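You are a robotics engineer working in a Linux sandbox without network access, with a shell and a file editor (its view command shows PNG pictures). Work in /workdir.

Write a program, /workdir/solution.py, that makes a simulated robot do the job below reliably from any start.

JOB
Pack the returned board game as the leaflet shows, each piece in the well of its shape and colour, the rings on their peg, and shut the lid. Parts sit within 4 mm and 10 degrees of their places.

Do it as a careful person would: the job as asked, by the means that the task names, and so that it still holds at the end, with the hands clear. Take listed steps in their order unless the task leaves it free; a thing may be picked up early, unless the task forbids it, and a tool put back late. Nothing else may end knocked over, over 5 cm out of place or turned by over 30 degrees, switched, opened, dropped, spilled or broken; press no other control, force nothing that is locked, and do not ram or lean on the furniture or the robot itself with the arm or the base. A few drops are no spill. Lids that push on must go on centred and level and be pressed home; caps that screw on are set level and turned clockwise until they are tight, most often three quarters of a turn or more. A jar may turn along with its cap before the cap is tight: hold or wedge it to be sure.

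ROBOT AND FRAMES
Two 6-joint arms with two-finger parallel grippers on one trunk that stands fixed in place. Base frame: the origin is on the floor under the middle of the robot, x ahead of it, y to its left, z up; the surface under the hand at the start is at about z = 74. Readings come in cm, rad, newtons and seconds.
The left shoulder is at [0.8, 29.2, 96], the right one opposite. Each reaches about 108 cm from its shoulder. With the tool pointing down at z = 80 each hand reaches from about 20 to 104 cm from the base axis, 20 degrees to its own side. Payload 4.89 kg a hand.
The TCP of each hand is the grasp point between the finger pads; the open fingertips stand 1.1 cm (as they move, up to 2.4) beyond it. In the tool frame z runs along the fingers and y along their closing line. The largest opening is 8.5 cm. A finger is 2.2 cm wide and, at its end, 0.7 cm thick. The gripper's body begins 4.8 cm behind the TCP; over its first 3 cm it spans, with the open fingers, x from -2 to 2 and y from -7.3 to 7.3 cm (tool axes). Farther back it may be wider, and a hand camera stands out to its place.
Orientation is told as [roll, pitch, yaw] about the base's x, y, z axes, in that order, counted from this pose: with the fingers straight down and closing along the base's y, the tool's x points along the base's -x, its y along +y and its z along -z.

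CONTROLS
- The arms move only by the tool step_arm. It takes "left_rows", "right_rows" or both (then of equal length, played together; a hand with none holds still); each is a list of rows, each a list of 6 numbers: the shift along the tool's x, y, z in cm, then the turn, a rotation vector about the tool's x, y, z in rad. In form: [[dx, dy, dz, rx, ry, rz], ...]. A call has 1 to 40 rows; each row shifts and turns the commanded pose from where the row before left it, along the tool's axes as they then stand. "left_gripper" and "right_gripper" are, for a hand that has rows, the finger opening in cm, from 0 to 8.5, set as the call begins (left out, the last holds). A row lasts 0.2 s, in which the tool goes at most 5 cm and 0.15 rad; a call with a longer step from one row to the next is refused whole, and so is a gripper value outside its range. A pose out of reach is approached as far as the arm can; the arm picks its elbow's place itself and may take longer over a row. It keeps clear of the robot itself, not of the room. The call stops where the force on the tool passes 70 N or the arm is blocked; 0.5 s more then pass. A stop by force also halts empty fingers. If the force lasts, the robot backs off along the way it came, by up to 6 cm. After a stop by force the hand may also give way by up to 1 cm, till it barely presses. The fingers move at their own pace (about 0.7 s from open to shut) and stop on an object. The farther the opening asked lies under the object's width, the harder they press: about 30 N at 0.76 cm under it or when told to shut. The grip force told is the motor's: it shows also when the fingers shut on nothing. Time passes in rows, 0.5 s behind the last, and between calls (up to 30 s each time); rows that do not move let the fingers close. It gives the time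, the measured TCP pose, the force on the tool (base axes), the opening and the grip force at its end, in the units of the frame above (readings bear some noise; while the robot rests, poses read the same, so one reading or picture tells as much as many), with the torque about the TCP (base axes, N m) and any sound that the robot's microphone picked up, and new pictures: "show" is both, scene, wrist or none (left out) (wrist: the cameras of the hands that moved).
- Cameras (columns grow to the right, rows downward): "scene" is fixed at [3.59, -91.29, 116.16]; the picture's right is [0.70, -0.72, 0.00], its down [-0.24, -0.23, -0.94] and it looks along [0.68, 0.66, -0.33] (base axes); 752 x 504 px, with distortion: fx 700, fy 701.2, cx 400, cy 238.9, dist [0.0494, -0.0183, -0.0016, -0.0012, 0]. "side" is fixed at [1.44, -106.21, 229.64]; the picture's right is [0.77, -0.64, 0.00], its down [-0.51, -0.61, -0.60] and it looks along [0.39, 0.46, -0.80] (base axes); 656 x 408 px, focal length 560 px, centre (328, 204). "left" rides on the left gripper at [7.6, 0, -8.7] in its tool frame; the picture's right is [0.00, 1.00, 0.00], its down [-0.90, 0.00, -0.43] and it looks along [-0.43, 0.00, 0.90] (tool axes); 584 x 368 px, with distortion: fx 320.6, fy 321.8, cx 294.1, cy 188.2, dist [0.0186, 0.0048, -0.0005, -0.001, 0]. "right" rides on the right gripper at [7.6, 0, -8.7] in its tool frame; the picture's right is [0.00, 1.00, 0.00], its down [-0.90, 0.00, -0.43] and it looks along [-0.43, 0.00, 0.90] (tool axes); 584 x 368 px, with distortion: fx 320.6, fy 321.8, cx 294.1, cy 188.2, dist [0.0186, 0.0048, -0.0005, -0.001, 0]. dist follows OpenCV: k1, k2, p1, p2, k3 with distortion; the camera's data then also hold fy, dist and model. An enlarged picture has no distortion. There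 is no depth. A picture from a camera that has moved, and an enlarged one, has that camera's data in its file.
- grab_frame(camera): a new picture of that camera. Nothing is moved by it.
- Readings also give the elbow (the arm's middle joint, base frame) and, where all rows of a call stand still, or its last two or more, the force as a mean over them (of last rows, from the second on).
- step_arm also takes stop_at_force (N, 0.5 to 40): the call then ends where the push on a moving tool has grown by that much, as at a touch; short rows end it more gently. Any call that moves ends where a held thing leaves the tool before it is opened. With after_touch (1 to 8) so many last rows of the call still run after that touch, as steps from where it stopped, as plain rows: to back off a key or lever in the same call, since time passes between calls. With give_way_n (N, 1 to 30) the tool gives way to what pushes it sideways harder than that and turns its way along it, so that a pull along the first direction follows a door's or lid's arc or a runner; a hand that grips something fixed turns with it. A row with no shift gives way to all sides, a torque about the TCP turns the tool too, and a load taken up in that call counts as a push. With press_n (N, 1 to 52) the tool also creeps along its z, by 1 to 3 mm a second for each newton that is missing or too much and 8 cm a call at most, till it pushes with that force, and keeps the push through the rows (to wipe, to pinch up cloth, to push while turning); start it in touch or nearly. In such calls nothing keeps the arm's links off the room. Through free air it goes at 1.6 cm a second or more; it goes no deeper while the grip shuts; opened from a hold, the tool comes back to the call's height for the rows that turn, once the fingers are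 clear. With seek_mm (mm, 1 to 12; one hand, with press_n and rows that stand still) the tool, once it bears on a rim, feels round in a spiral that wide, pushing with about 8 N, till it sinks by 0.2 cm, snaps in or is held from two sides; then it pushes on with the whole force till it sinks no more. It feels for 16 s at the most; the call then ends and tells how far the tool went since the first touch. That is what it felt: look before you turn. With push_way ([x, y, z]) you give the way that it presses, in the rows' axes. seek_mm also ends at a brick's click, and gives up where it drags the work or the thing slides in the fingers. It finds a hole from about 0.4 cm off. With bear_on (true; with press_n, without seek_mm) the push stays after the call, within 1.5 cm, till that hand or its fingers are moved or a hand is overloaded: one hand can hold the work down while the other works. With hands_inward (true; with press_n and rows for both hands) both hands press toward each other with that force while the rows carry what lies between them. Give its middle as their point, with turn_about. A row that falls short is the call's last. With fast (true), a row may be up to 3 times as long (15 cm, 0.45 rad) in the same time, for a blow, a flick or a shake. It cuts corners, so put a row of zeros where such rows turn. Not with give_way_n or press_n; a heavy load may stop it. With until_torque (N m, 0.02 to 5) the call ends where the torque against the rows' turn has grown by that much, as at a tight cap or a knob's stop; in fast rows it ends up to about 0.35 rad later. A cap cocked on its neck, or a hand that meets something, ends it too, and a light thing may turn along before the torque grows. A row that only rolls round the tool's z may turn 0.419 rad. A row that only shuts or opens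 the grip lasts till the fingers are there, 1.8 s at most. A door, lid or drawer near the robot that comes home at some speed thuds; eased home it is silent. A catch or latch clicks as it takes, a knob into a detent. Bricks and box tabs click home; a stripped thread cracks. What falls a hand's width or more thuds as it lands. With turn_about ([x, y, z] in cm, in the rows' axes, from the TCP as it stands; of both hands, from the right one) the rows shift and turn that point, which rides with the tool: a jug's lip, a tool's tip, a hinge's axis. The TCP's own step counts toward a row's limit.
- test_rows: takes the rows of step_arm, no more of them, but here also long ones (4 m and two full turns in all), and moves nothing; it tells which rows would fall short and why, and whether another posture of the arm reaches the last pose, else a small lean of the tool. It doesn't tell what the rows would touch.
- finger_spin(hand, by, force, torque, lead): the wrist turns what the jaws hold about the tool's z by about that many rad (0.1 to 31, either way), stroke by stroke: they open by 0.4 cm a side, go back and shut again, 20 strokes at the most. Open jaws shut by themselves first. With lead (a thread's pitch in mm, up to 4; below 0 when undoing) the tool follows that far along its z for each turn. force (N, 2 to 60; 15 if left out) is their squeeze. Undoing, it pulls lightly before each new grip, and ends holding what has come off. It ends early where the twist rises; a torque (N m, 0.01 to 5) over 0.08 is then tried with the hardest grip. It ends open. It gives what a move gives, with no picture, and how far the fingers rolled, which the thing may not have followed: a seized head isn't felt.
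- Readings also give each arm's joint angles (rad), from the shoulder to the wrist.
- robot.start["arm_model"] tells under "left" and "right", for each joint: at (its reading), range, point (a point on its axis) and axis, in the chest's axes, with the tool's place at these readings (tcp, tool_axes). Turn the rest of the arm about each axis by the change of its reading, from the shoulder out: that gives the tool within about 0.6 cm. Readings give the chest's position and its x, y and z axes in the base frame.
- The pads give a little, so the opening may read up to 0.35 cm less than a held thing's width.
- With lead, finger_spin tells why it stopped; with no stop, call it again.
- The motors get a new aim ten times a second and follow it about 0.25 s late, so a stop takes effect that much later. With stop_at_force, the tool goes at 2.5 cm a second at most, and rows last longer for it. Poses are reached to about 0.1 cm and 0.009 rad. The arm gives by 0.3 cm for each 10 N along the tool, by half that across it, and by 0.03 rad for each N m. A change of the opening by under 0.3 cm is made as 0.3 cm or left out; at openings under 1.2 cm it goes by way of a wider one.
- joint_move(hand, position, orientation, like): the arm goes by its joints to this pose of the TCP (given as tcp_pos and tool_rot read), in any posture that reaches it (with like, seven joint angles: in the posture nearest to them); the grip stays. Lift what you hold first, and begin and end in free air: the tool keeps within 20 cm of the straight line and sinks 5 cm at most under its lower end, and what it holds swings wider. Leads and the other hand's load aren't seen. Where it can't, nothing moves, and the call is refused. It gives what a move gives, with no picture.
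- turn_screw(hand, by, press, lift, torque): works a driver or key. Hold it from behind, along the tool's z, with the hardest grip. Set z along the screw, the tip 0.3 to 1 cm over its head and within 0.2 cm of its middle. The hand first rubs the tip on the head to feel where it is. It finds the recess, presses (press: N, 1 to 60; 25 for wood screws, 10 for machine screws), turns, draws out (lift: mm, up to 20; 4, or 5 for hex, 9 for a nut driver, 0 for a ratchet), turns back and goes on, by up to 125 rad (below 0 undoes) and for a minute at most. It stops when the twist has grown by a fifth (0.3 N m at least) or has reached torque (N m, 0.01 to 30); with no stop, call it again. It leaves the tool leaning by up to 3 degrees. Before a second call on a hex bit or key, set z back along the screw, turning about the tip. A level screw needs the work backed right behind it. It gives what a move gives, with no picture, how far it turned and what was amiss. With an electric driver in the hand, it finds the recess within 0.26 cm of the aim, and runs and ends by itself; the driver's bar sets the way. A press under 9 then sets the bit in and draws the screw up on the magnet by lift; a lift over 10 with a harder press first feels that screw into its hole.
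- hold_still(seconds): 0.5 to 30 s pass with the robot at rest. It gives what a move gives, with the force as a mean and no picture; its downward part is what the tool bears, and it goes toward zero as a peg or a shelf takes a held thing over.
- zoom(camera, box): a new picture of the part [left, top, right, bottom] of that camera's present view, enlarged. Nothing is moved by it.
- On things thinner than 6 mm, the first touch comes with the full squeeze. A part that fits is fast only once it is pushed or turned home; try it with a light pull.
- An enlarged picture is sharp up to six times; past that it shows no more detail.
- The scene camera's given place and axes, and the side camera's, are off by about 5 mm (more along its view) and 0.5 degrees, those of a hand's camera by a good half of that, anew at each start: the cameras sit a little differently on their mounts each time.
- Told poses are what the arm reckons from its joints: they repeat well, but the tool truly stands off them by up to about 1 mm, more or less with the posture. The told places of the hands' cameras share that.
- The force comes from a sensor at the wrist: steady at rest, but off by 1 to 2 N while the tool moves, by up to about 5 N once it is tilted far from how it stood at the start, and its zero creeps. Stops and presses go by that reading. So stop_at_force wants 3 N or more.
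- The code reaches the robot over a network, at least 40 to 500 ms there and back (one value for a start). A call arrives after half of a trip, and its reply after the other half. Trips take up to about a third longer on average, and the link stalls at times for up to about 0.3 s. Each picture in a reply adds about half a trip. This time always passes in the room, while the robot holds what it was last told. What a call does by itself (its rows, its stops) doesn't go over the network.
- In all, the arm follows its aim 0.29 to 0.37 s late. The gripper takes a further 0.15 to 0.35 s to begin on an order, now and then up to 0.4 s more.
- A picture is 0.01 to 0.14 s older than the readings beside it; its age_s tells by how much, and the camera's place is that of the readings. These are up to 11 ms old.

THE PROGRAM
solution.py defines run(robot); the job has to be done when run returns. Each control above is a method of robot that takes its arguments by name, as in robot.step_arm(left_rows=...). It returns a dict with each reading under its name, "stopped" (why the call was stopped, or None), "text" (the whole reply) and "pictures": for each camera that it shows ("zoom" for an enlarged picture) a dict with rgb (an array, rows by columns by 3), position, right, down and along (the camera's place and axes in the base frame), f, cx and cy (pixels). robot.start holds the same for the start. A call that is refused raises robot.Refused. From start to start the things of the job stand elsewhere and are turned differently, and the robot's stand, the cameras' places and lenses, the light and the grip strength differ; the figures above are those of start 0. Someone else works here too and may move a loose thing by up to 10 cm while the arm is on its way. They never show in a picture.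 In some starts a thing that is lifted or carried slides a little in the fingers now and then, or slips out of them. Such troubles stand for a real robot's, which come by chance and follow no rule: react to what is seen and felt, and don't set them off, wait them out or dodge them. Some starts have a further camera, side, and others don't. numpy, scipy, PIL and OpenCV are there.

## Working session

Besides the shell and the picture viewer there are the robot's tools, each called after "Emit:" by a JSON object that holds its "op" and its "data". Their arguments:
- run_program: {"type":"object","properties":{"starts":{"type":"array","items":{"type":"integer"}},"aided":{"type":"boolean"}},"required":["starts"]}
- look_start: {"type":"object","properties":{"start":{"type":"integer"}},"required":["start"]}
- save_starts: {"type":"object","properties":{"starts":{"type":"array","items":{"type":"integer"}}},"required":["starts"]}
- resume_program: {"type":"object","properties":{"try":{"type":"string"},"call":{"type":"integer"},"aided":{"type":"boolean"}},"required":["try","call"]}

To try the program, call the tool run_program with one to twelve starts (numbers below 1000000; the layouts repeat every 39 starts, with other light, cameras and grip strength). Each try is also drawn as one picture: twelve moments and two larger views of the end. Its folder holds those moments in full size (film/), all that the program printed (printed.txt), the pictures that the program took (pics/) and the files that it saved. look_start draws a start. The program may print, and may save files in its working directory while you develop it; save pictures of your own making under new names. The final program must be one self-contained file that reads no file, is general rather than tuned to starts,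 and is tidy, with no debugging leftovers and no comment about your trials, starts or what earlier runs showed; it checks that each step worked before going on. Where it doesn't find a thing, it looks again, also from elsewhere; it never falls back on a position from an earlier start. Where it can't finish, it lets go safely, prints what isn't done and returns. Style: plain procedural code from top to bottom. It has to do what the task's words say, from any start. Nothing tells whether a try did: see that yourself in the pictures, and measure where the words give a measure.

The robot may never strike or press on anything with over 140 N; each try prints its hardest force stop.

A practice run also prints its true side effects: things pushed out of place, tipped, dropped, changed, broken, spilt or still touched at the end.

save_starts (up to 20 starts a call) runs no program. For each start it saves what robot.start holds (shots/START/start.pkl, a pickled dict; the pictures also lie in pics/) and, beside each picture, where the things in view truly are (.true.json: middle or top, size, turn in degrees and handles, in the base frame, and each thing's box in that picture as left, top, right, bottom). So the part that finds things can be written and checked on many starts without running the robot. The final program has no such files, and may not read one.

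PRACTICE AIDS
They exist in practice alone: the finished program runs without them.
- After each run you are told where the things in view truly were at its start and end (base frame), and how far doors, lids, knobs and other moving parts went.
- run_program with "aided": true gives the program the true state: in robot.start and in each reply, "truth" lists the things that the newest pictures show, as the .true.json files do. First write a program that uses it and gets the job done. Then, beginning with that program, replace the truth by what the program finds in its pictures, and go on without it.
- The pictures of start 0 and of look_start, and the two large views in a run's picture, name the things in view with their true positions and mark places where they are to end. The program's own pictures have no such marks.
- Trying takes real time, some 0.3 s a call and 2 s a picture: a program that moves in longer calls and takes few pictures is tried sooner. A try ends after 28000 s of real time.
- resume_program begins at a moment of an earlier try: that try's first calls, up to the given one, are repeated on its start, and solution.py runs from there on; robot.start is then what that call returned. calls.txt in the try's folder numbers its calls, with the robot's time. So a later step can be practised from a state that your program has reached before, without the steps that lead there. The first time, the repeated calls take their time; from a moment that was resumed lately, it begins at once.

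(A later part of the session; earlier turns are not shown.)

```bash
cd /workdir; cat src/p3.py src/p4a.py
```

```text
# ---------------------------------------------------------------- the arms

TOOL_DOWN = np.diag([-1.0, 1.0, -1.0])
EYE = pose((7.6, 0, -8.7), (0, -0.444, 0)) @ pose(turn=(0, 0, np.pi / 2))
WIDEST = 8.5
CARRY = TABLE + 6.3
LINK_RADII = np.repeat([6.8, 5.0, 5.6, 6.7, 6.3, 6.0, 5.0, 4.7], [7, 9, 1, 1, 1, 1, 1, 8])
BALL = unit(np.delete(grid(*[(-1, 0, 1)] * 3), 13, 0)) * 1.1


def other(hand):
    return HANDS[hand == "left"]


def side(hand):
    return 1 if hand == "left" else -1


def tip(opening):
    """How far the fingertips stand beyond the TCP."""
    return np.sqrt(5.749 ** 2 - (opening / 2 - 0.55) ** 2) - 3.3


@functools.lru_cache(None)
def gripper(opening):
    """The gripper as convex bodies in the tool's frame, and as balls (middle, radius) that cover it."""
    y, z, span = opening / 2, tip(opening), 6.1 + 0.145 * opening
    finger = [(y, z), (y + 0.7, z), (y + 1.3, z - 0.6), (y + 1.3, z - 3.9), (y, z - 3.9)]
    link = [(y, z - 3.9), (y + 1.6, z - 3.9), (y + 3.2, z - 5), (span, -5), (span, -8.5), (3.7, -10), (y, -10)]
    hulls = [np.array([(x, way * a, b) for x in (-half, half) for a, b in profile])
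             for profile, half in ((finger, 1.1), (link, 1.9)) for way in (-1, 1)]
    skins = [np.vstack([hull, edges_of(hull, step)[:, :3]]) for hull, step in zip(hulls, (0.6, 0.6, 1.5, 1.5))]
    balls = [np.c_[skin, np.full(len(skin), radius)] for skin, radius in zip(skins, (0, 0, 0.2, 0.2))]
    balls += [grid([0], [-2, 0, 2], [-7], [2.5]), grid([0], [0], [-9.5, -12.5, -15.5], [4.3]),
              grid([-4], [0], [-9.5, -11.5], [2.4]), grid([5.5, 8.2], [0], [-9.7, -11], [2.4])]
    return [solid(hull) for hull in hulls], np.vstack(balls)


def links(hand, tools):
    """For each tool pose, the middles of balls along the arm, the play left to its reach, and its bearing."""
    base = np.array([6, 42 * side(hand), 96])
    z = tools[:, :3, 2]
    wrist = tools[:, :3, 3] - 24.2 * z
    dx, dy, _ = (wrist - base).T
    bearing = np.arctan2(dy, dx) + side(hand) * np.arcsin(13.4 / np.hypot(dx, dy).clip(14))
    out = np.stack([np.cos(bearing), np.sin(bearing), 0 * bearing], 1)
    inward = side(hand) * np.cross(out, UP)
    axis = unit(np.cross(inward, z)) * side(hand)
    second = wrist - 10 * axis
    first = second - 13.4 * inward
    reach = norm(first - base, axis=1)
    rise = np.arcsin((first - base)[:, 2] / reach) + np.arccos(((reach ** 2 + 269.6) / (85 * reach)).clip(-1, 1))
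    elbow = base + 42.5 * (np.cos(rise)[:, None] * out + np.sin(rise)[:, None] * UP)
    spans = ((base + 13.8 * inward, elbow + 13.8 * inward, 7), (elbow, first, 11), (first - 2 * inward, second, 4),
             (second - 2 * axis, wrist, 4), (wrist - 2 * z, wrist + 5 * z, 3))
    roll = np.arccos((-tools[:, :3, 0] * axis).sum(1).clip(-1, 1))
    play = np.min([81 - reach, reach - 28, 20 * (2.9 - roll), 30 * (0.86 - abs((z * inward).sum(1))),
                   30 * (-z[:, 2] - 0.3)], 0)
    return np.concatenate([np.linspace(a, b, n, axis=1) for a, b, n in spans], 1), play, bearing


def arm_bodies(hand, T, opening):
    middles = links(hand, T[None])[0][0]
    balls = np.split(middles[:, None] + LINK_RADII[:, None, None] * BALL, [7, 18, 22, 26])
    housing = gripper(opening)[1]
    housing = housing[housing[:, 3] > 1]
    balls.append(apply(T, housing[:, None, :3] + housing[:, None, 3:] * BALL))
    return [solid(ball.reshape(-1, 3)) for ball in balls] + [placed(body, T) for body in gripper(opening)[0]]


def clearance(hand, tools, opening, bodies, load=()):
    """For each tool pose, the least gap (2 at most) to the table, to the bodies and to the end of the arm's reach."""
    middles, play, _ = links(hand, tools)
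    gaps = play.clip(max=2)
    live = np.flatnonzero(play > -2)
    balls = np.vstack([gripper(opening)[1]] + [np.r_[point, 0] for point in load])
    points = balls[:, :3] @ tools[live, :3, :3].transpose(0, 2, 1) + tools[live, None, :3, 3]
    points = np.concatenate([points, middles[live]], 1)
    radii = np.r_[balls[:, 3], LINK_RADII]
    gaps[live] = gaps[live].clip(max=(points[..., 2] - radii - TABLE).min(1))
    owner, radii, points = np.repeat(live, len(radii)), np.tile(radii, len(live)), points.reshape(-1, 3).T
    for body in sorted(bodies, key=lambda body: -body["corners"][:, 2].max()):
        low, high = body["corners"].min(0) - 2, body["corners"].max(0) + 2
        keep = points[2] - radii < high[2]
        if not keep.all():
            owner, radii, points = owner[keep], radii[keep], points[:, keep]
        near = np.flatnonzero(abs(points[1] - (low + high)[1] / 2) < (high - low)[1] / 2 + radii)
        near = near[abs(points[0, near] - (low + high)[0] / 2) < (high - low)[0] / 2 + radii[near]]
        np.minimum.at(gaps, owner[near], outside(body, points[:, near].T) - radii[near])
    return gaps


def tools_at(stances):
    """Tool poses from stances. A stance is the place, the lean about x and y, and the yaw."""
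    stances = np.atleast_2d(stances)
    turns = Rotation.from_rotvec(stances[:, 3:] * [1, 1, 0]) * Rotation.from_rotvec(stances[:, 3:] * UP)
    tools = np.tile(np.eye(4), (len(stances), 1, 1))
    tools[:, :3, :3], tools[:, :3, 3] = turns.as_matrix() @ TOOL_DOWN, stances[:, :3]
    return tools


def stances_of(hand, tools):
    """The stances of tool poses, with the yaw counted the way round that the wrist can go."""
    z = tools[:, :3, 2]
    leans = unit(np.cross(z, UP)) * np.arccos(-z[:, 2:].clip(-1, 1))
    flat = Rotation.from_rotvec(-leans).as_matrix() @ tools[:, :3, :3] @ TOOL_DOWN
    bearing = links(hand, tools)[2]
    return np.c_[tools[:, :3, 3], leans[:, :2], bearing + wrap(np.arctan2(flat[:, 1, 0], flat[:, 0, 0]) - bearing)]


def span(a, b):
    """The length of the way between stances, with turns counted at the gripper's radius."""
    return norm((b - a) * [1, 1, 1, 25, 25, 10], axis=-1)


@functools.lru_cache(None)
def home(hand):
    return tools_at([40, 52 * side(hand), 106, 0, 0, 0.4 * side(hand)])[0]


def tool(hand):
    reading = state["reading"]
    T = pose(reading[hand + "_tcp_pos"])
    T[:3, :3] = Rotation.from_euler("xyz", reading[hand + "_tool_rot"]).as_matrix() @ TOOL_DOWN
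    return T


def opening_of(hand):
    return round(float(np.clip(state["reading"][hand + "_opening"], 0, WIDEST)), 1)


def station(hand):
    """Where this hand stays while the other works: at home, unless it holds the lid."""
    return state["lid holders"].get(hand, home(hand))


def obstacles(hand, without=None):
    """All that this arm must keep off."""
    return things(without) + case_bodies(TRAY) + lid_bodies() + arm_bodies(other(hand), station(other(hand)), WIDEST)


def play_rows(hand, tools, opening=None, **options):
    """Take the tool through these poses, a row each. Tells whether it went all the way."""
    if opening is not None:
        options[hand + "_gripper"] = float(np.clip(opening, 0, WIDEST))
    for first in range(0, len(tools), 40):
        poses = [tool(hand), *tools[first:first + 40]]
        steps = [inv(a) @ b for a, b in zip(poses, poses[1:])]
        options[hand + "_rows"] = [np.r_[step[:3, 3], turn_of(step)].round(5).tolist() for step in steps]
        state["reading"] = state["robot"].step_arm(**options)
        if state["load"][hand]:
            state["load"][hand]["pose"] = tool(hand) @ inv(state["load"][hand]["grasp"])
        if state["reading"]["stopped"] or "leant on" in state["reading"]["text"]:
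            return False
    return True


def glide(hand, goal, pace=3.5, **options):
    """A straight move that starts and ends softly; pace is the longest row."""
    a, b = stances_of(hand, np.array([tool(hand), goal]))
    rows = int(1.6 * max(norm(b[:3] - a[:3]) / pace, norm(b[3:] - a[3:]) / 0.12)) + 2
    shares = np.r_[(1 - np.cos(np.arange(1, rows + 1) * np.pi / rows)) / 2, 1]
    return play_rows(hand, tools_at(a + shares[:, None] * (b - a)), **options)


def set_fingers(hand, opening):
    play_rows(hand, [tool(hand)] * 5, opening)


def risk(stances):
    """How much worse than a low carry over the bare table it is to lose a load here."""
    places = stances[..., :3]
    return (1 + 0.1 * (places[..., 2] - CARRY - 3).clip(0) + 2 * over_case(places)
            + 3 * (outside(state["top"], places) + 3).clip(0, 5))


def route(hand, start, goal, opening, bodies, load=()):
    """Tool poses that lead clear of the bodies to the goal, by a safe way for a load; None if none are found."""
    ends = np.array([start, goal])
    gaps = clearance(hand, ends, opening, bodies, load) - 0.15
    if gaps[1] < -0.6:
        return None

    def free(stances):
        eased = np.minimum(gaps[0] + 0.05 * (1 - 3 * min(gaps[0], 0)) * span(a, stances), gaps[1] + 0.05 * span(b, stances))
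        return clearance(hand, tools_at(stances), opening, bodies, load) > eased.clip(max=0.8)

    nodes = a, b = stances_of(hand, ends)
    dice = np.random.default_rng(0)
    for count in (0, 45, 70):
        if count:
            more = a + dice.choice([0, 0.25, 0.5, 0.75, 1], (400, 1)) * (b - a)
            more += dice.random((400, 1)) * dice.normal(size=more.shape) * [20, 20, 0, 0.3, 0.3, 0.4]
            more[:, 2] += 30 * (dice.random(400) * 1.5 - 0.5).clip(0) ** 1.5
            more = np.vstack([[end + [0, 0, rise, 0, 0, 0] for end in (a, b) for rise in (4, 12, 20, 26)], more])
            more = more[(more[:, 0] > 36) & (more[:, 2] < 118) & (more[:, 1] * side(hand) > -45)]
            nodes = np.vstack([nodes, more[free(more)][:count]])
        i, j = np.triu_indices(len(nodes), 1)
        for share in (0.5, 0.25, 0.75):
            keep = free(nodes[i] + share * (nodes[j] - nodes[i])) if len(i) else []
            i, j = i[keep], j[keep]
        costs = np.full((len(nodes),) * 2, np.inf)
        costs[i, j] = costs[j, i] = 3 + span(nodes[i], nodes[j]) * (
            risk(np.linspace(nodes[i], nodes[j], 7)).mean(0) if len(load) else 1)
        passed = set()
        for _ in range(150):
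            before = dijkstra(costs, indices=1, return_predecessors=True)[1]
            if before[0] < 0:
                break
            chain = [0]
            while chain[-1] != 1:
                chain.append(before[chain[-1]])
            for i, j in set(zip(chain, chain[1:])) - passed:
                if not free(np.linspace(nodes[i], nodes[j], int(span(nodes[i], nodes[j]) / 1.2) + 2)).all():
                    costs[i, j] = costs[j, i] = np.inf
                    break
                passed.add((i, j))
            else:
                return list(tools_at(nodes[chain[1:]]))
    return None


def go(hand, goal, opening=None):
    """Go to the goal round all obstacles, with the other arm out of the way. Tells whether it got there."""
    mate = other(hand)
    if apart(tool(mate), station(mate))[0] > 2 and not travel(
            mate, home(mate), things() + case_bodies(TRAY) + lid_bodies() + arm_bodies(hand, tool(hand), WIDEST)):
        return False
    return travel(hand, goal, obstacles(hand, state["load"][hand]), opening)


def travel(hand, goal, bodies, opening=None):
    width, load = max(opening_of(hand), round(opening or 0, 1)), state["load"][hand]
    corners = apply(inv(tool(hand)), body_of(load)["corners"]) if load else ()
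    way = route(hand, tool(hand), goal, width, bodies, corners)
    return way is not None and all(glide(hand, T, opening=opening) for T in way) and apart(tool(hand), goal)[0] < 1


# ---------------------------------------------------------------- pictures

# The range of hue, and the least purity where the colour is light and where it is dark.
HUES = {"red": (-25, 12, 0.3, 0.35), "orange": (12, 37, 0.36, 0.55), "yellow": (37, 68, 0.39, 0.62),
        "green": (85, 151, 0.22, 0.25), "teal": (149, 203, 0.22, 0.25), "blue": (203, 243, 0.3, 0.3),
        "purple": (248, 310, 0.22, 0.22)}


def view_of(picture, hand):
    """A picture of a hand's camera, with the parts of the robot that may hide things in it."""
    told = pose(picture["position"])
    told[:3, :3] = Rotation.from_matrix(np.transpose([picture[axis] for axis in ("right", "down", "along")])).as_matrix()
    screens = [placed(body, tool(hand)) for body in gripper(opening_of(hand))[0]]
    return {"hand": hand, "lens": picture, "told": told, "size": np.array(picture["rgb"].shape[1::-1]),
            "rgb": cv2.GaussianBlur(picture["rgb"].astype(np.float32), (0, 0), 0.8),
            "screens": screens + arm_bodies(other(hand), tool(other(hand)), WIDEST)[1:]}


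def camera(view):
    return view["told"] @ state["mount"][view["hand"]]


def pixels(view, points):
    """Where points that are given in the camera's frame show in the picture."""
    lens = view["lens"]
    k1, k2, p1, p2, k3 = lens.get("dist", [0] * 5)
    depth = np.maximum(points[..., 2], 0.1)
    x, y = points[..., 0] / depth, points[..., 1] / depth
    r = np.minimum(x * x + y * y, 3)
    gain = 1 + k1 * r + k2 * r ** 2 + k3 * r ** 3
    return np.stack([lens["cx"] + lens["f"] * (x * gain + 2 * p1 * x * y + p2 * (r + 2 * x * x)),
                     lens["cy"] + lens.get("fy", lens["f"]) * (y * gain + 2 * p2 * x * y + p1 * (r + 2 * y * y))], -1)


def project(view, points):
    return pixels(view, apply(inv(camera(view)), points))


def ground(view, spot, level):
    """The point at this height that a pixel shows."""
    lens = view["lens"]
    ray = np.array([0.0, 0.0, 1.0])
    for _ in range(4):
        ray[:2] += (spot - pixels(view, ray)) / lens["f"]
    eye, ray = camera(view)[:3, 3], camera(view)[:3, :3] @ ray
    return eye + ray * (level - eye[2]) / min(ray[2], -0.05)


def in_sight(view, points, bodies=(), border=4):
    spots, eye = project(view, points), camera(view)[:3, 3]
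    seen = ((spots > border) & (spots < view["size"] - border)).all(1)
    seen[seen] = ~hidden(eye, points[seen], view["screens"], 0.12) & ~hidden(eye, points[seen], bodies)
    return seen


def sample(image, spots):
    spots = np.float32(spots)
    return cv2.remap(image, spots[..., 0], spots[..., 1], cv2.INTER_LINEAR, borderMode=cv2.BORDER_REPLICATE)


def table_tint(views):
    """The colour that this camera gives to a grey as light as the table, which is beige."""
    points = grid(np.arange(58, 100), np.arange(-55, 50), [TABLE])
    rgb = np.vstack([sample(view["rgb"], project(view, points[in_sight(view, points)])[None])[0] for view in views])
    return np.median(rgb[rgb[:, 1] > np.percentile(rgb[:, 1], 45)], 0) / np.float32([1, 0.975, 0.83])


def colours(view):
    """A mask of the picture for each colour."""
    if "masks" not in view:
        rgb = view["rgb"] / state["tint"][view["hand"]]
        hue, purity, light = cv2.split(cv2.cvtColor(rgb, cv2.COLOR_RGB2HSV))
        masks = {name: ((hue - low) % 360 < high - low) & (purity > np.where(light > 0.8, pale, dark)) & (light > 0.08)
                 for name, (low, high, pale, dark) in HUES.items()}
        masks["table"] = (abs(hue - 52) < 25) & (purity > 0.1) & (purity < 0.47 - 0.13 * light) & (light > 0.12)
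        masks["grey"] = (purity < 0.13) | (abs(hue - 52) < 35) & (purity < 0.3)
< truncated lines 315-332 >
...mple(view["rgb"], lines + aside * normals[:, None, ::-1] * [-1, 1]) for aside in (-1.5, 0, 1.5)) / 3
    change, steps = profile[:, 2:] - profile[:, :-2], steps[2:-2]
    slope = np.where(signs[:, None] == 0, norm(change, axis=2), (change.sum(2) * signs[:, None] / 1.73).clip(0))
    before, here, after = slope[:, :-2], slope[:, 1:-1], slope[:, 2:]
    merit = np.where((here >= before) & (here > after), here * np.exp(-(steps / reach) ** 2), 0)
    best = np.arange(len(spots)), merit.argmax(1)
    shift = 0.25 * (before - after)[best] / np.minimum((before - 2 * here + after)[best], -1e-6)
    return steps[best[1]] + shift.clip(-0.5, 0.5), np.where(merit[best] > 0, here[best], 0)


def refine(views, T, marks, spread, reaches, axes=None, mount_spread=(0,) * 6):
    """Fit a body's pose to the edges in the views, and with mount_spread the camera's seat too.

    marks(view, pose) gives the visible edge points in the body's frame: point, way, sign and weight.
    The spreads tell how far the pose may be off along and about the axes; each reach is one round of search.
    Returns the pose, the seat's change and the share of the points that lie on an edge.
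    """
    axes = T if axes is None else axes
    spread = np.r_[spread, mount_spread]
    free = np.flatnonzero(spread)
    x = np.zeros(12)

    def guess(x):
        return axes @ pose(x[:3], x[3:6]) @ inv(axes) @ T, pose(x[6:9], x[9:])

    def misfit(x):
        body, seat = guess(x)
        return np.concatenate([((pixels(view, apply(inv(camera(view) @ seat) @ body, points)) - spots) * normals).sum(1)
                               for view, points, spots, normals, _ in matches])

    for reach in reaches:
        body, seat = guess(x)
        matches, count = [], 0
        for view in views:
            rows = marks(view, body)
            if len(rows) > 3:
                M = inv(camera(view) @ seat) @ body
                points = apply(M, rows[:, :3])
                spots = pixels(view, points)
                normals = unit(pixels(view, apply(M, rows[:, :3] + 0.01 * rows[:, 3:6])) - spots) @ [[0, 1], [-1, 0]]
                width = max(2, round(reach * view["lens"]["f"] / np.median(points[:, 2])))
                offsets, strength = edge_offsets(view, spots, normals, width, rows[:, 6])
                good = strength > 3
                matches.append((view, rows[good, :3], (spots + offsets[:, None] * normals)[good], normals[good],
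                                rows[good, 7] * (strength[good] / 12).clip(max=1)))
                count += rows[:, 7].sum()
        weights = np.concatenate([[]] + [match[4] for match in matches])
        if len(weights) < 8:
            return T, np.eye(4), 0.0
        errors = misfit(x)
        slopes = np.transpose([(misfit(x + 0.01 * spread * np.eye(12)[n]) - errors) / 0.01 for n in free])
        step = np.zeros(len(free))
        for scale in np.geomspace(width, max(0.6, width / 6), 6):
            weighted = slopes.T * weights / (1 + ((errors + slopes @ step) / scale) ** 2)
            step = -np.linalg.solve(weighted @ slopes + np.eye(len(free)), weighted @ errors + x[free] / spread[free])
        x[free] += step * spread[free]
    return *guess(x), np.sqrt(weights.clip(max=1))[abs(misfit(x)) < 1].sum() / count


def case_lines():
    """The case's edges: point, way, sign, how steeply the side below must face the eye, and which side it is."""
    lines = [(line_of(INNER, WALL, 1.2), 1, 0.05, -1), (line_of(OUTER, WALL, 1.2), 0, -99, 1),
             (line_of(polygon(24, 1.75) + PEG, FLOOR, 1), -1, -99, 1)]
    for _, outline in WELLS:
        lines += [(line_of(outline, FLOOR, 0.5), -1, -0.1, -1), (line_of(grown(outline, 0.2), RIM, 0.5), 1, 0.15, -1),
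                  (line_of(grown(outline, 0.445), RIM, 0.5), -1, 0.15, 1)]
    rows = np.vstack([np.c_[line, np.tile(more, (len(line), 1))] for line, *more in lines])
    return rows[rows[:, 1] < 11]


CASE_LINES = case_lines()


def case_marks(view, T):
    rows = CASE_LINES
    rays = apply(inv(T), camera(view)[:3, 3]) - rows[:, :3]
    facing = (np.cross(rows[:, 3:6], UP) * rays).sum(1) * rows[:, 8] / rays[:, 2]
    sharp = view["lens"]["f"] / norm(rays, axis=1) > 13
    rows = rows[(facing > rows[:, 7]) & (sharp | (rows[:, 2] != RIM))]
    points = apply(T, rows[:, :3] + 0.03 * UP)
    seen = in_sight(view, points, case_bodies(WALLS + [POST]) + lid_bodies(), 10)
    seen &= ~hidden(camera(view)[:3, 3], points, [body_of(piece) for piece in state["pieces"]], 0.25)
    return np.c_[rows[:, :7], np.ones(len(rows))][seen]


def lid_marks(view, T):
    rows = edges_of(LID, 1.2)
    rays = apply(inv(T), camera(view)[:3, 3]) - rows[:, :3]
    seen = np.maximum((rows[:, 6:9] * rays).sum(1), (rows[:, 9:] * rays).sum(1)) > 0
    seen &= (rows[:, 1] < -2) & in_sight(view, apply(T, rows[:, :3]), state["scenery"])
    return np.c_[rows[:, :6], np.zeros(len(rows)), np.ones(len(rows))][seen]


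def piece_marks(kind, bodies):
    """The marks of a kind of piece that stands among these bodies: its outline, its creases and its print."""
    form = SHAPES[kind]

    def marks(view, T):
        eye = apply(inv(T), camera(view)[:3, 3])
        points, ways, first, second = np.split(form["edges"], 4, 1)
        rays = unit(eye - points)
        a, b, bend = (first * rays).sum(1), (second * rays).sum(1), (first * second).sum(1)
        outline = a * b < 0
        across = unit(np.cross(ways, rays))
        across *= np.sign((across * (first + second)).sum(1))[:, None]
        across = np.where(outline[:, None], across, unit(first + second))
        rounded = points + form["bevel"] * (across - (first + second) / (1 + bend)[:, None])
        seen = (outline | (a > 0.1) & (b > 0.1) & (bend < 0.7)) & ~hidden(eye, points, form["bodies"], -0.03)
        rows = np.c_[rounded, ways, 0 * a, np.where(outline, 1, 0.3)][seen]
        if len(form["lines"]) and unit(eye - form["middle"])[2] > 0.6:
            rows = np.vstack([rows, np.c_[form["lines"], np.tile([0, 1], (len(form["lines"]), 1))]])
        return rows[in_sight(view, apply(T, rows[:, :3]), bodies)]

    return marks


def colour_maps(views, level, names, bodies=()):
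    """A grid of points at this height, half a cm apart, and for each colour the share of views that show it there."""
    xs, ys = np.meshgrid(np.arange(34, 140, 0.5), np.arange(-95, 80, 0.5))
    cells = np.stack([xs, ys, np.full(xs.shape, level)], -1)
    votes = {name: np.zeros(xs.shape, np.float32) for name in names}
    looks = np.full(xs.shape, 0.1, np.float32)
    for view in views:
        seen = in_sight(view, cells.reshape(-1, 3), bodies).reshape(xs.shape)
        spots = project(view, cells)
        looks += seen
        for name in votes:
            votes[name] += seen * sample(np.float32(colours(view)[name]), spots)
    return cells, {name: votes[name] / looks for name in votes}


def find_top(views):
    """The space above the table's top."""
    cells, shares = colour_maps(views, TABLE, ["lit table"], lid_bodies())
    mask = cv2.morphologyEx(np.uint8(shares["lit table"] > 0.6), cv2.MORPH_OPEN, np.ones((9, 9)))
    _, labels, parts, _ = cv2.connectedComponentsWithStats(mask)
    outline = np.vstack([cells[(labels > 0) & (parts[labels, cv2.CC_STAT_AREA] > 1600), :2],
                         apply(state["case"], prism(OUTER, 0))[:, :2]])
    (front, right), (_, left) = outline.min(0), outline.max(0)
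    return solid(prism(rectangle(70, left - right) + [front + 35, (left + right) / 2], 0, 200))


def find_print(views, level, patches, window, yaws, bodies=()):
    """How well, and where on the table, a flat pattern of coloured patches matches the views."""
    cells, shares = colour_maps(views, level, {name for name, _ in patches}, bodies)
    half = int(2 * norm(window, axis=1).max()) + 1

    def drawn(outlines, yaw):
        canvas = np.zeros((2 * half + 1,) * 2, np.float32)
        for outline in outlines:
            corners = 2 * outline @ pose(turn=yaw * UP)[:2, :2].T + half
            cv2.fillConvexPoly(canvas, np.int32(16 * corners), 1, cv2.LINE_8, 4)
        return canvas

    results = []
    for yaw in yaws:
        match = 0
        for name in shares:
            inside = drawn([outline for colour, outline in patches if colour == name], yaw)
            rest = drawn([window], yaw) * (1 - inside)
            kernel = inside / inside.sum() - rest / rest.sum()
            match = match + cv2.filter2D(shares[name], -1, kernel, borderType=cv2.BORDER_CONSTANT)
        best = cells.reshape(-1, 3)[match.argmax()]
        results.append((match.max() / len(shares), pose((*best[:2], TABLE), yaw * UP)))
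    return max(results, key=lambda result: result[0])


ON_TABLE = (1, 1, 0, 0, 0, 0.3)
IN_WELL = np.array([0.15, 0.15, 0.15, 0.06, 0.06, 0.08])


def find_case(views):
    """Find the case by its wells' colours. Tells how well they match."""
    patches = [(colour, outline) for colour, outline in WELLS if colour not in ("white", "black")]
    match, state["case"] = find_print(views, TABLE + 1, patches, INNER, np.radians(np.arange(0, 360, 4)))
    state["case"] = refine(views, state["case"], case_marks, ON_TABLE, (1.2, 0.8, 0.5, 0.3))[0]
    return match


def measure_lid(views, angles):
    """The angle at which the lid's edges fit the views best, and the share of them that fit."""
    fits = [refine(views, lid_pose(angle), lid_marks, (0, 0, 0, 0.1, 0, 0), (1.5, 0.7, 0.4)) for angle in angles]
    T, _, support = max(fits, key=lambda fit: fit[2])
    return -turn_of(inv(lid_pose(0)) @ T)[0], support


def find_scenery(views):
    """The leaflet by its white foot, and the stack of boxes by the print on top."""
    foot = [("pale", rectangle(2.5, 42) + [1.25, 0])]
    top = [("teal", rectangle(20, 6) + [0, 10.3]), ("teal", rectangle(20, 4) - [0, 11.3]),
           ("green", rectangle(18.4, 6.4) - [0, 5.8])]
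    found = []
    for body, level, patches, window in ((LEAFLET, 0, foot, rectangle(6.5, 52) - [0.75, 0]),
                                         (STACK, 10, top, rectangle(26, 33))):
        match, T = find_print(views, TABLE + level, patches, window, np.radians(np.arange(-30, 31, 2)),
                              lid_bodies() + case_bodies(WALLS + TRAY[:1]))
        if match > 0.35:
            found.append(placed(body, T))
    return found


def calibrate(hand, views):
    """Find how this hand's camera truly sits, from its views of the case."""
    case, seat, support = refine(views, state["case"], case_marks, ON_TABLE, (0.8, 0.5, 0.3, 0.2, 0.15),
                                 mount_spread=(0.1, 0.1, 0.1, 0.002, 0.002, 0.002))
    if support > 0.4:
        state["case"], state["mount"][hand] = case, state["mount"][hand] @ seat
    return support


def rest_poses(kind, fallen):
    """The ways in which a piece can lie on a level surface, round the origin."""
    form = SHAPES[kind]
    poses = []
    for roll in (0, *form["tumbles"]) if fallen else (0,):
        T, ways = pose(turn=(np.radians(roll), 0, 0)), 1 if roll % 180 else form["ways"]
        T = shifted(T, -apply(T, form["middle"]) * [1, 1, 0] - UP * apply(T, form["whole"]["corners"])[:, 2].min())
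        poses += [pose(turn=yaw * UP) @ T for yaw in np.arange(0, 2 * np.pi / ways - 0.01, np.pi / 12)]
    return poses


def outline_of(view, corners):
    return cv2.convexHull(np.float32(project(view, corners)))


def painted(view, bodies):
    """A mask of the picture where these bodies show."""
    mask = np.zeros(view["rgb"].shape[:2], np.uint8)
    for body in bodies:
        if apply(inv(camera(view)), body["corners"])[:, 2].min() > 0.5:
            corners = np.int32(outline_of(view, body["corners"]).clip(-9999, 9999))
            cv2.fillConvexPoly(mask, corners, 1)
            cv2.polylines(mask, [corners], True, 1, 3)
    return mask > 0


def overlap(a, b):
    shared = cv2.intersectConvexConvex(a, b)[0]
    return shared / max(cv2.contourArea(a) + cv2.contourArea(b) - shared, 1)


def match_blob(view, blob, kind, fallen):
    """The pose in which this kind of piece explains a patch of colour best, and how well."""
    form = SHAPES[kind]
    moments = cv2.moments(blob)
    centre = np.array([moments["m10"], moments["m01"]]) / moments["m00"]
    trials = []
    for T, coloured in itertools.product(rest_poses(kind, fallen), form["coloured"]):
        height = apply(T, coloured).mean(0)[2]
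        start = ground(view, centre, TABLE + height)
        T = shifted(T, start - UP * height)
        own = cv2.moments(outline_of(view, apply(T, coloured)))
        if not 0.5 < moments["m00"] / max(own["m00"], 1) < 1.8:
            continue
        T = shifted(T, start - ground(view, np.array([own["m10"], own["m01"]]) / own["m00"], TABLE + height))
        trials.append((overlap(blob, outline_of(view, apply(T, coloured))), T, coloured))
    best = 0, None
    for fit, T, coloured in sorted(trials, key=lambda trial: -trial[0])[:4 if form["ways"] < 4 or fallen else 2]:
        if fit > 0.55:
            T, _, support = refine([view], T, piece_marks(kind, lid_bodies() + case_bodies(WALLS)),
                                   (0.3, 0.3, 0, 0, 0, 0.15), (0.5, 0.3, 0.2), pose(apply(T, form["middle"])))
            fit = support * overlap(blob, outline_of(view, apply(T, coloured))) * (1 if upright(T) else 0.8)
            best = max(best, (fit, T), key=lambda pair: pair[0])
    return best


def sightings(view, colour, fallen=False):
    """The loose pieces of this colour that the view shows."""
    eye = camera(view)[:3, 3]
    covers = view["screens"][:4] + (case_bodies(WALLS) + lid_bodies() if colour in ("orange", "black") else [])
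    mask = np.uint8(colours(view)[colour] & ~painted(view, covers))
    gap = int(0.8 * view["lens"]["f"] / (eye[2] - TABLE)) | 1
    mask = cv2.morphologyEx(mask, cv2.MORPH_OPEN, np.ones((2, 2)))
    mask = cv2.morphologyEx(mask, cv2.MORPH_CLOSE, cv2.getStructuringElement(cv2.MORPH_ELLIPSE, (gap, gap)))
    found = []
    for contour in cv2.findContours(mask, cv2.RETR_EXTERNAL, cv2.CHAIN_APPROX_SIMPLE)[0]:
        blob = np.float32(cv2.convexHull(contour))
        spot = ground(view, blob[:, 0].mean(0), TABLE + 1)
        scale = view["lens"]["f"] / norm(spot - eye)
        if (scale < 4 or not 1.5 < cv2.contourArea(blob) / scale ** 2 < 45
                or hidden(eye, spot[None], state["scenery"] + lid_bodies(), -1.5)[0] or over_case(spot)):
            continue
        around = blob[:, 0] + unit(blob[:, 0] - blob[:, 0].mean(0)) * 0.7 * scale
        if sample(np.float32(colours(view)["table"]), around[None]).mean() < 0.4:
            continue
        kinds = sorted({place["kind"] for place in PLACES if place["colour"] == colour})
        (score, T), kind = max(((match_blob(view, blob, kind, fallen), kind) for kind in kinds),
                               key=lambda pair: pair[0][0])
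        if score > 0.38:
            found.append({"kind": kind, "colour": colour, "pose": T, "score": score, "place": None, "scale": scale})
    return found
```

```bash
cd /workdir; cat src/p4b.py src/p5.py
```

```text
def evidence(views, colour, cells):
    """For each view and cell, how much speaks for an unknown piece of this colour: from -1 to 1, and 0 out of sight."""
    neutral = colour in ("white", "black")
    alike = [body_of(piece) for piece in state["pieces"] if neutral or piece["colour"] == colour]
    alike += case_bodies([body for body, (own, _) in zip(TRAY[1:], WELLS) if neutral or own == colour])
    if colour in ("red", "orange", "yellow", "black"):
        alike += case_bodies(WALLS + [POST]) + lid_bodies()
    weights = []
    for view in views:
        shown = colours(view)[colour]
        if neutral:
            shown = np.where(painted(view, case_bodies([solid(prism(INNER, FLOOR, WALL))])), colours(view)["grey"], shown)
        weight = np.float32(np.where(shown, np.where(painted(view, alike), 0.25, 1), -1))
        weights.append(in_sight(view, cells, things() + lid_bodies())
                       * sample(weight, project(view, cells).reshape(-1, 40, 2)).ravel())
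    return np.array(weights)


def taken_up(cells):
    """Which cells lie well inside something else."""
    bodies = case_bodies(WALLS + TRAY[:1]) + lid_bodies() + [body_of(piece) for piece in state["pieces"]]
    taken = cells[:, 2] < TABLE - 0.2
    for body in bodies:
        near = ((cells > body["corners"].min(0)) & (cells < body["corners"].max(0))).all(1)
        taken[near] |= outside(body, cells[near]) < -0.2
    return taken


def fit_piece(views, piece, spread, reaches=(0.4, 0.25, 0.15)):
    """The pose near the piece's own in which its edges fit the views, and the share of them that fit."""
    T, _, support = refine(views, piece["pose"], piece_marks(piece["kind"], lid_bodies() + things(piece)),
                           spread, reaches, pose(middle_of(piece)))
    return T, support


def settled(kind, T):
    """Of the poses that look the same as T, the most upright; made exact if it stands on the table."""
    T = max((T @ turn for turn in SHAPES[kind]["turns"]), key=lambda P: 10 * P[2, 2] + P[2, 1])
    return pose((*T[:2, 3], TABLE), yaw_of(T) * UP) if T[2, 2] > 0.985 and abs(T[2, 3] - TABLE) < 0.3 else T


def pose_near(views, kind, colour, spot):
    """The pose, any way up, in which such a piece near this spot explains the views best, and how well."""
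    form, dice = SHAPES[kind], state["dice"]
    size, step = np.array([48, 48, 40]), 0.2
    origin = np.r_[spot[:2] - 24 * step, TABLE - 0.6]
    cells = origin + step * grid(*map(np.arange, size))
    coloured, taken = evidence(views, colour, cells), taken_up(cells)
    weights = np.stack([coloured, np.interp(coloured, [-1, 0, 0.25, 1], [0.3, 0, 0, -1])], 1).astype(np.float32)
    rays = [unit(camera(view)[:3, 3] - spot) for view in views]
    looks = max(1, sum(in_sight(view, spot[None])[0] for view in views))

    def merits(middles, turns):
        R = turns.as_matrix()
        points = (form["skin"][:, :3] - form["middle"]) @ R.transpose(0, 2, 1) + middles[:, None]
        index = np.ravel_multi_index(np.moveaxis(np.int32((points - origin) / step + 0.5), -1, 0), size, "clip")
        return 4 * (sum(((ray @ R) @ form["skin"][:, 3:].T).clip(0) * weight[np.int8(form["bare"]), index]
                        for ray, weight in zip(rays, weights)) / looks - taken[index]).mean(1)

    middles, turns = spot + 0.6 * dice.normal(size=(3000, 3)), Rotation.from_quat(dice.normal(size=(3000, 4)))
    best = np.argsort(-merits(middles, turns))[:50]
    for spread in np.geomspace(0.5, 0.05, 14):
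        steps = spread * dice.normal(size=(50, 20, 6)) * (np.arange(20) > 0)[:, None]
        parents, steps = np.repeat(best, 20), steps.reshape(-1, 6)
        middles, turns = middles[parents] + steps[:, :3], Rotation.from_rotvec(steps[:, 3:]) * turns[parents]
        scores = merits(middles, turns)
        best = 20 * np.arange(50) + scores.reshape(50, 20).argmax(1)
    starts = []
    for n in best[np.argsort(-scores[best])]:
        T = pose(middles[n], turns[n].as_rotvec()) @ pose(-form["middle"])
        if len(starts) < 8 and all(min(apart(T @ turn, known)[1] for turn in form["turns"]) > 0.3 for known in starts):
            starts.append(T)
    fits = [fit_piece(views, {"kind": kind, "pose": T}, (0.25, 0.25, 0.25, 0.12, 0.12, 0.12)) for T in starts]
    shares = merits(np.array([apply(T, form["middle"]) for T, _ in fits]), Rotation.from_matrix([T[:3, :3] for T, _ in fits]))
    state["fits"] = sorted([(share + support, share, support, T) for share, (T, support) in zip(shares, fits)], key=lambda e: -e[0])  # DEV
    return max(((settled(kind, T), (share + support) / 2) for share, (T, support) in zip(shares, fits)), key=lambda pair: pair[1])


def locate(views, kind, colour, aim):
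    """The best pose for an unknown piece within 20 cm of the aim, on the table or in the case, and how well it fits."""
    cells = np.r_[aim[:2] - 20, TABLE + 0.5] + 0.5 * grid(range(80), range(80), range(10))
    votes = evidence(views, colour, cells).sum(0).clip(0) ** 2 * ~taken_up(cells)
    votes = uniform_filter(votes.reshape(80, 80, 10), 3).ravel() / (1 + norm(cells - aim, axis=1) / 20)
    best = None, -9
    for _ in range(3):
        spot = cells[votes.argmax()]
        if best[1] < 0.65:
            best = max(best, pose_near(views, kind, colour, spot), key=lambda pair: pair[1])
        votes[norm((cells - spot)[:, :2], axis=1) < 3] = 0
    return best


# ---------------------------------------------------------------- planning

ROOMY, SNUG = 1.2, 0.5
PAD = grid(np.linspace(-1.1, 1.1, 23), [0], np.linspace(-3.7, 0, 38))


def grasps(piece):
    """The ways to take a piece: the tool's pose in the piece's frame, the width, and a cost."""
    T, form = piece["pose"], SHAPES[piece["kind"]]
    found = []
    for (line, width, point, depth, cost), flip in itertools.product(form["pinches"], (1, -1)):
        y = flip * T[:3, :3] @ line
        points = apply(T, [point] if upright(T) else np.unique([point, [*point[:2], form["middle"][2]]], axis=0)[::-1])
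        for pitch in np.radians(np.arange(-64, 65, 8)) if abs(y[2]) < 0.45 else ():
            R = frame(y, Rotation.from_rotvec(y * pitch).apply(unit(y * y[2] - UP)), (0, 0, 0))
            pad = apply(R, PAD)
            low = pad[:, 2].min()
            bites = [(np.r_[pad[pad[:, 2] < low + 1.3 * depth, :2].mean(0), low + depth], 0)] if upright(T) else []
            if not standing(piece):
                bites += [(apply(R, (x, 0, -z)), 2 + abs(x) - 1.5 * z) for x, z in grid((-0.6, 0, 0.6), (0.35, 0.8))]
            found += [(inv(T) @ shifted(R, spot - bite - tip(width) * R[:3, 2]), width,
                       cost + more + n + 3 * pitch ** 2 + 8 * y[2] ** 2)
                      for n, spot in enumerate(points) for bite, more in bites]
    return found


def stroke_costs(hand, tools, openings, lifts, bodies):
    """The cost of coming straight down to each tool pose from the end of its lift; infinite where it can't be done."""
    costs = np.zeros(len(tools))
    for opening in np.unique(openings):
        chosen = np.flatnonzero(openings == opening)
        _, first, same = np.unique(tools[chosen].round(2) + 0.0, axis=0, return_index=True, return_inverse=True)
        poses, ways = tools[chosen[first]], lifts[chosen[first]]
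        gaps = np.where(clearance(hand, poses, opening, bodies) > 0.05, 2.0, -1.0)
        for share, wanted in ((0.09, 0), (1, 0.35), (0.33, 0.1), (0.66, 0.1)):
            live = gaps > 0.1
            between = poses[live]
            between[:, :3, 3] += share * ways[live]
            gaps[live] = gaps[live].clip(max=clearance(hand, between, opening, bodies) - wanted)
        sight = unit(poses[:, :3, :3] @ [-7.6, 0, 11])
        cost = 4 * (0.6 - gaps).clip(0) + 1.2 * (3 - links(hand, poses)[1]).clip(0) + 6 * (sight[:, 2] + 0.62).clip(0)
        costs[chosen] = np.where(gaps > 0.1, cost, np.inf)[same.ravel()]
    return costs


def free_hands():
    return [hand for hand in HANDS if hand not in state["lid holders"]]


def picks(piece):
    """The ways in which the free hands can take the piece up: straight up, else back along the leaning tool."""
    options = grasps(piece)
    found = []
    for hand in free_hands() if options else ():
        tools = piece["pose"] @ np.array([grasp for grasp, _, _ in options])
        widths = np.array([width for _, width, _ in options]).round(1)
        rise, bodies = CARRY - foot(piece, piece["pose"]), obstacles(hand)
        shuts = np.zeros(len(tools), bool)
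        for width in np.unique(widths):
            shuts[widths == width] = clearance(hand, tools[widths == width], width, obstacles(hand, piece)) > 0.05
        costs, lifts, openings = np.full(len(tools), np.inf), np.zeros((len(tools), 3)), widths.copy()
        for room, slant in itertools.product((ROOMY, SNUG), (0, 1)):
            left = shuts & (costs == np.inf)
            lifts[left], openings[left] = rise * (UP - slant * tools[left, :3, 2] * [1.5, 1.5, 0]), widths[left] + room
            costs[left] = slant + 3 * (ROOMY - room) + stroke_costs(
                hand, tools[left], openings[left].round(1), lifts[left], bodies)
        costs += 0.008 * span(stances_of(hand, tool(hand)[None]), stances_of(hand, tools))
        costs += 0.7 * state["tries"] * state["dice"].random(len(costs))
        found += [{"hand": hand, "grasp": grasp, "width": width, "opening": round(opening, 1), "lift": lift, "cost": cost + own}
                  for cost, lift, opening, (grasp, width, own) in zip(costs, lifts, openings, options) if cost < np.inf]
    return found


def raised(piece, T):
    return shifted(T, UP * (CARRY - foot(piece, T)))


def transfer(piece, options, goals):
    """The best of the picks with which the piece can be carried to one of the goal poses; None if none can."""
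    plans = []
    for hand in HANDS:
        pairs = [{**option, "goal": goal} for option in options if option["hand"] == hand for goal in goals]
        if pairs:
            starts = np.array([piece["pose"] @ pair["grasp"] for pair in pairs])
            ends = np.array([pair["goal"] @ pair["grasp"] for pair in pairs])
            openings = np.array([pair["width"] + SNUG for pair in pairs]).round(1)
            lifts = np.tile(UP * (CARRY - foot(piece, goals[0])), (len(pairs), 1))
            costs = stroke_costs(hand, ends, openings, lifts, obstacles(hand, piece))
            costs += 0.015 * span(stances_of(hand, starts), stances_of(hand, ends))
            plans += [{**pair, "cost": pair["cost"] + cost} for cost, pair in zip(costs, pairs) if cost < np.inf]
    plans.sort(key=lambda plan: plan["cost"])
    for plan in plans[:1] + plans[4:20:10]:
        hand, grasp = plan["hand"], plan["grasp"]
        start, end = shifted(piece["pose"], plan["lift"]) @ grasp, raised(piece, plan["goal"]) @ grasp
        load = apply(inv(grasp), SHAPES[piece["kind"]]["whole"]["corners"])
        plan["way"] = route(hand, start, end, round(plan["width"], 1), obstacles(hand, piece), load)
        if plan["way"]:
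            return plan
    return None


def free_spots(piece):
    """Places on the table with room round them, the handiest first."""
    spots = state["cells"][~state["unseen"] & (outside(state["top"], state["cells"]) < -5)] - UP
    shadows = [solid(prism(body["corners"][:, :2], TABLE - 9, TABLE + 9))
               for body in things(piece) + case_bodies(TRAY[:1]) + [placed(LID_BODIES[0], lid_pose(state["open"]))]]
    room = np.min([outside(body, spots) for body in shadows], 0)
    reach = np.max([norm(spots[:, :2] - [6, 42 * side(hand)], axis=1) for hand in HANDS], 0)
    costs = 4 * (7 - room).clip(0) + 0.2 * norm(spots - piece["pose"][:3, 3], axis=1) + 0.6 * (reach - 82).clip(0)
    chosen = []
    for spot in spots[np.argsort(costs)][room[np.argsort(costs)] > 4]:
        if all(norm(spot - taken) > 7 for taken in chosen):
            chosen.append(spot)
    return chosen[:14]


def supposing(changes, question):
    """The answer to a question about a scene that is changed so."""
    real = dict(state)
    state.update(changes)
    answer = question()
    state.update(real)
    return answer


def relay(piece, options, place):
    """A transfer to a free spot on the table, from where the piece can be taken on to the place, if one is given.

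    It is set upright if that can be done. Else it is laid on its side, if it lies in the case or upside down.
    """
    spots = free_spots(piece) if options else []
    for spot in spots:
        plan = transfer(piece, options, [pose(spot, yaw * UP) for yaw in np.arange(12) * np.pi / 6])
        if plan:
            moved = {**piece, "pose": plan["goal"]}
            pieces = [moved if known is piece else known for known in state["pieces"]]
            if not place or supposing({"pieces": pieces, "lid": state["open"], "lid holders": {}},
                                      lambda: transfer(moved, picks(moved), seats(place))):
                return plan
    lying = [T for T in rest_poses(piece["kind"], True) if abs(T[2, 2]) < 0.5][::2]
    for spot in spots[:4] if lying and not upright(piece["pose"]) else ():
        plan = transfer(piece, options, [shifted(T, spot) for T in lying])
        if plan:
            return plan
    return None
```

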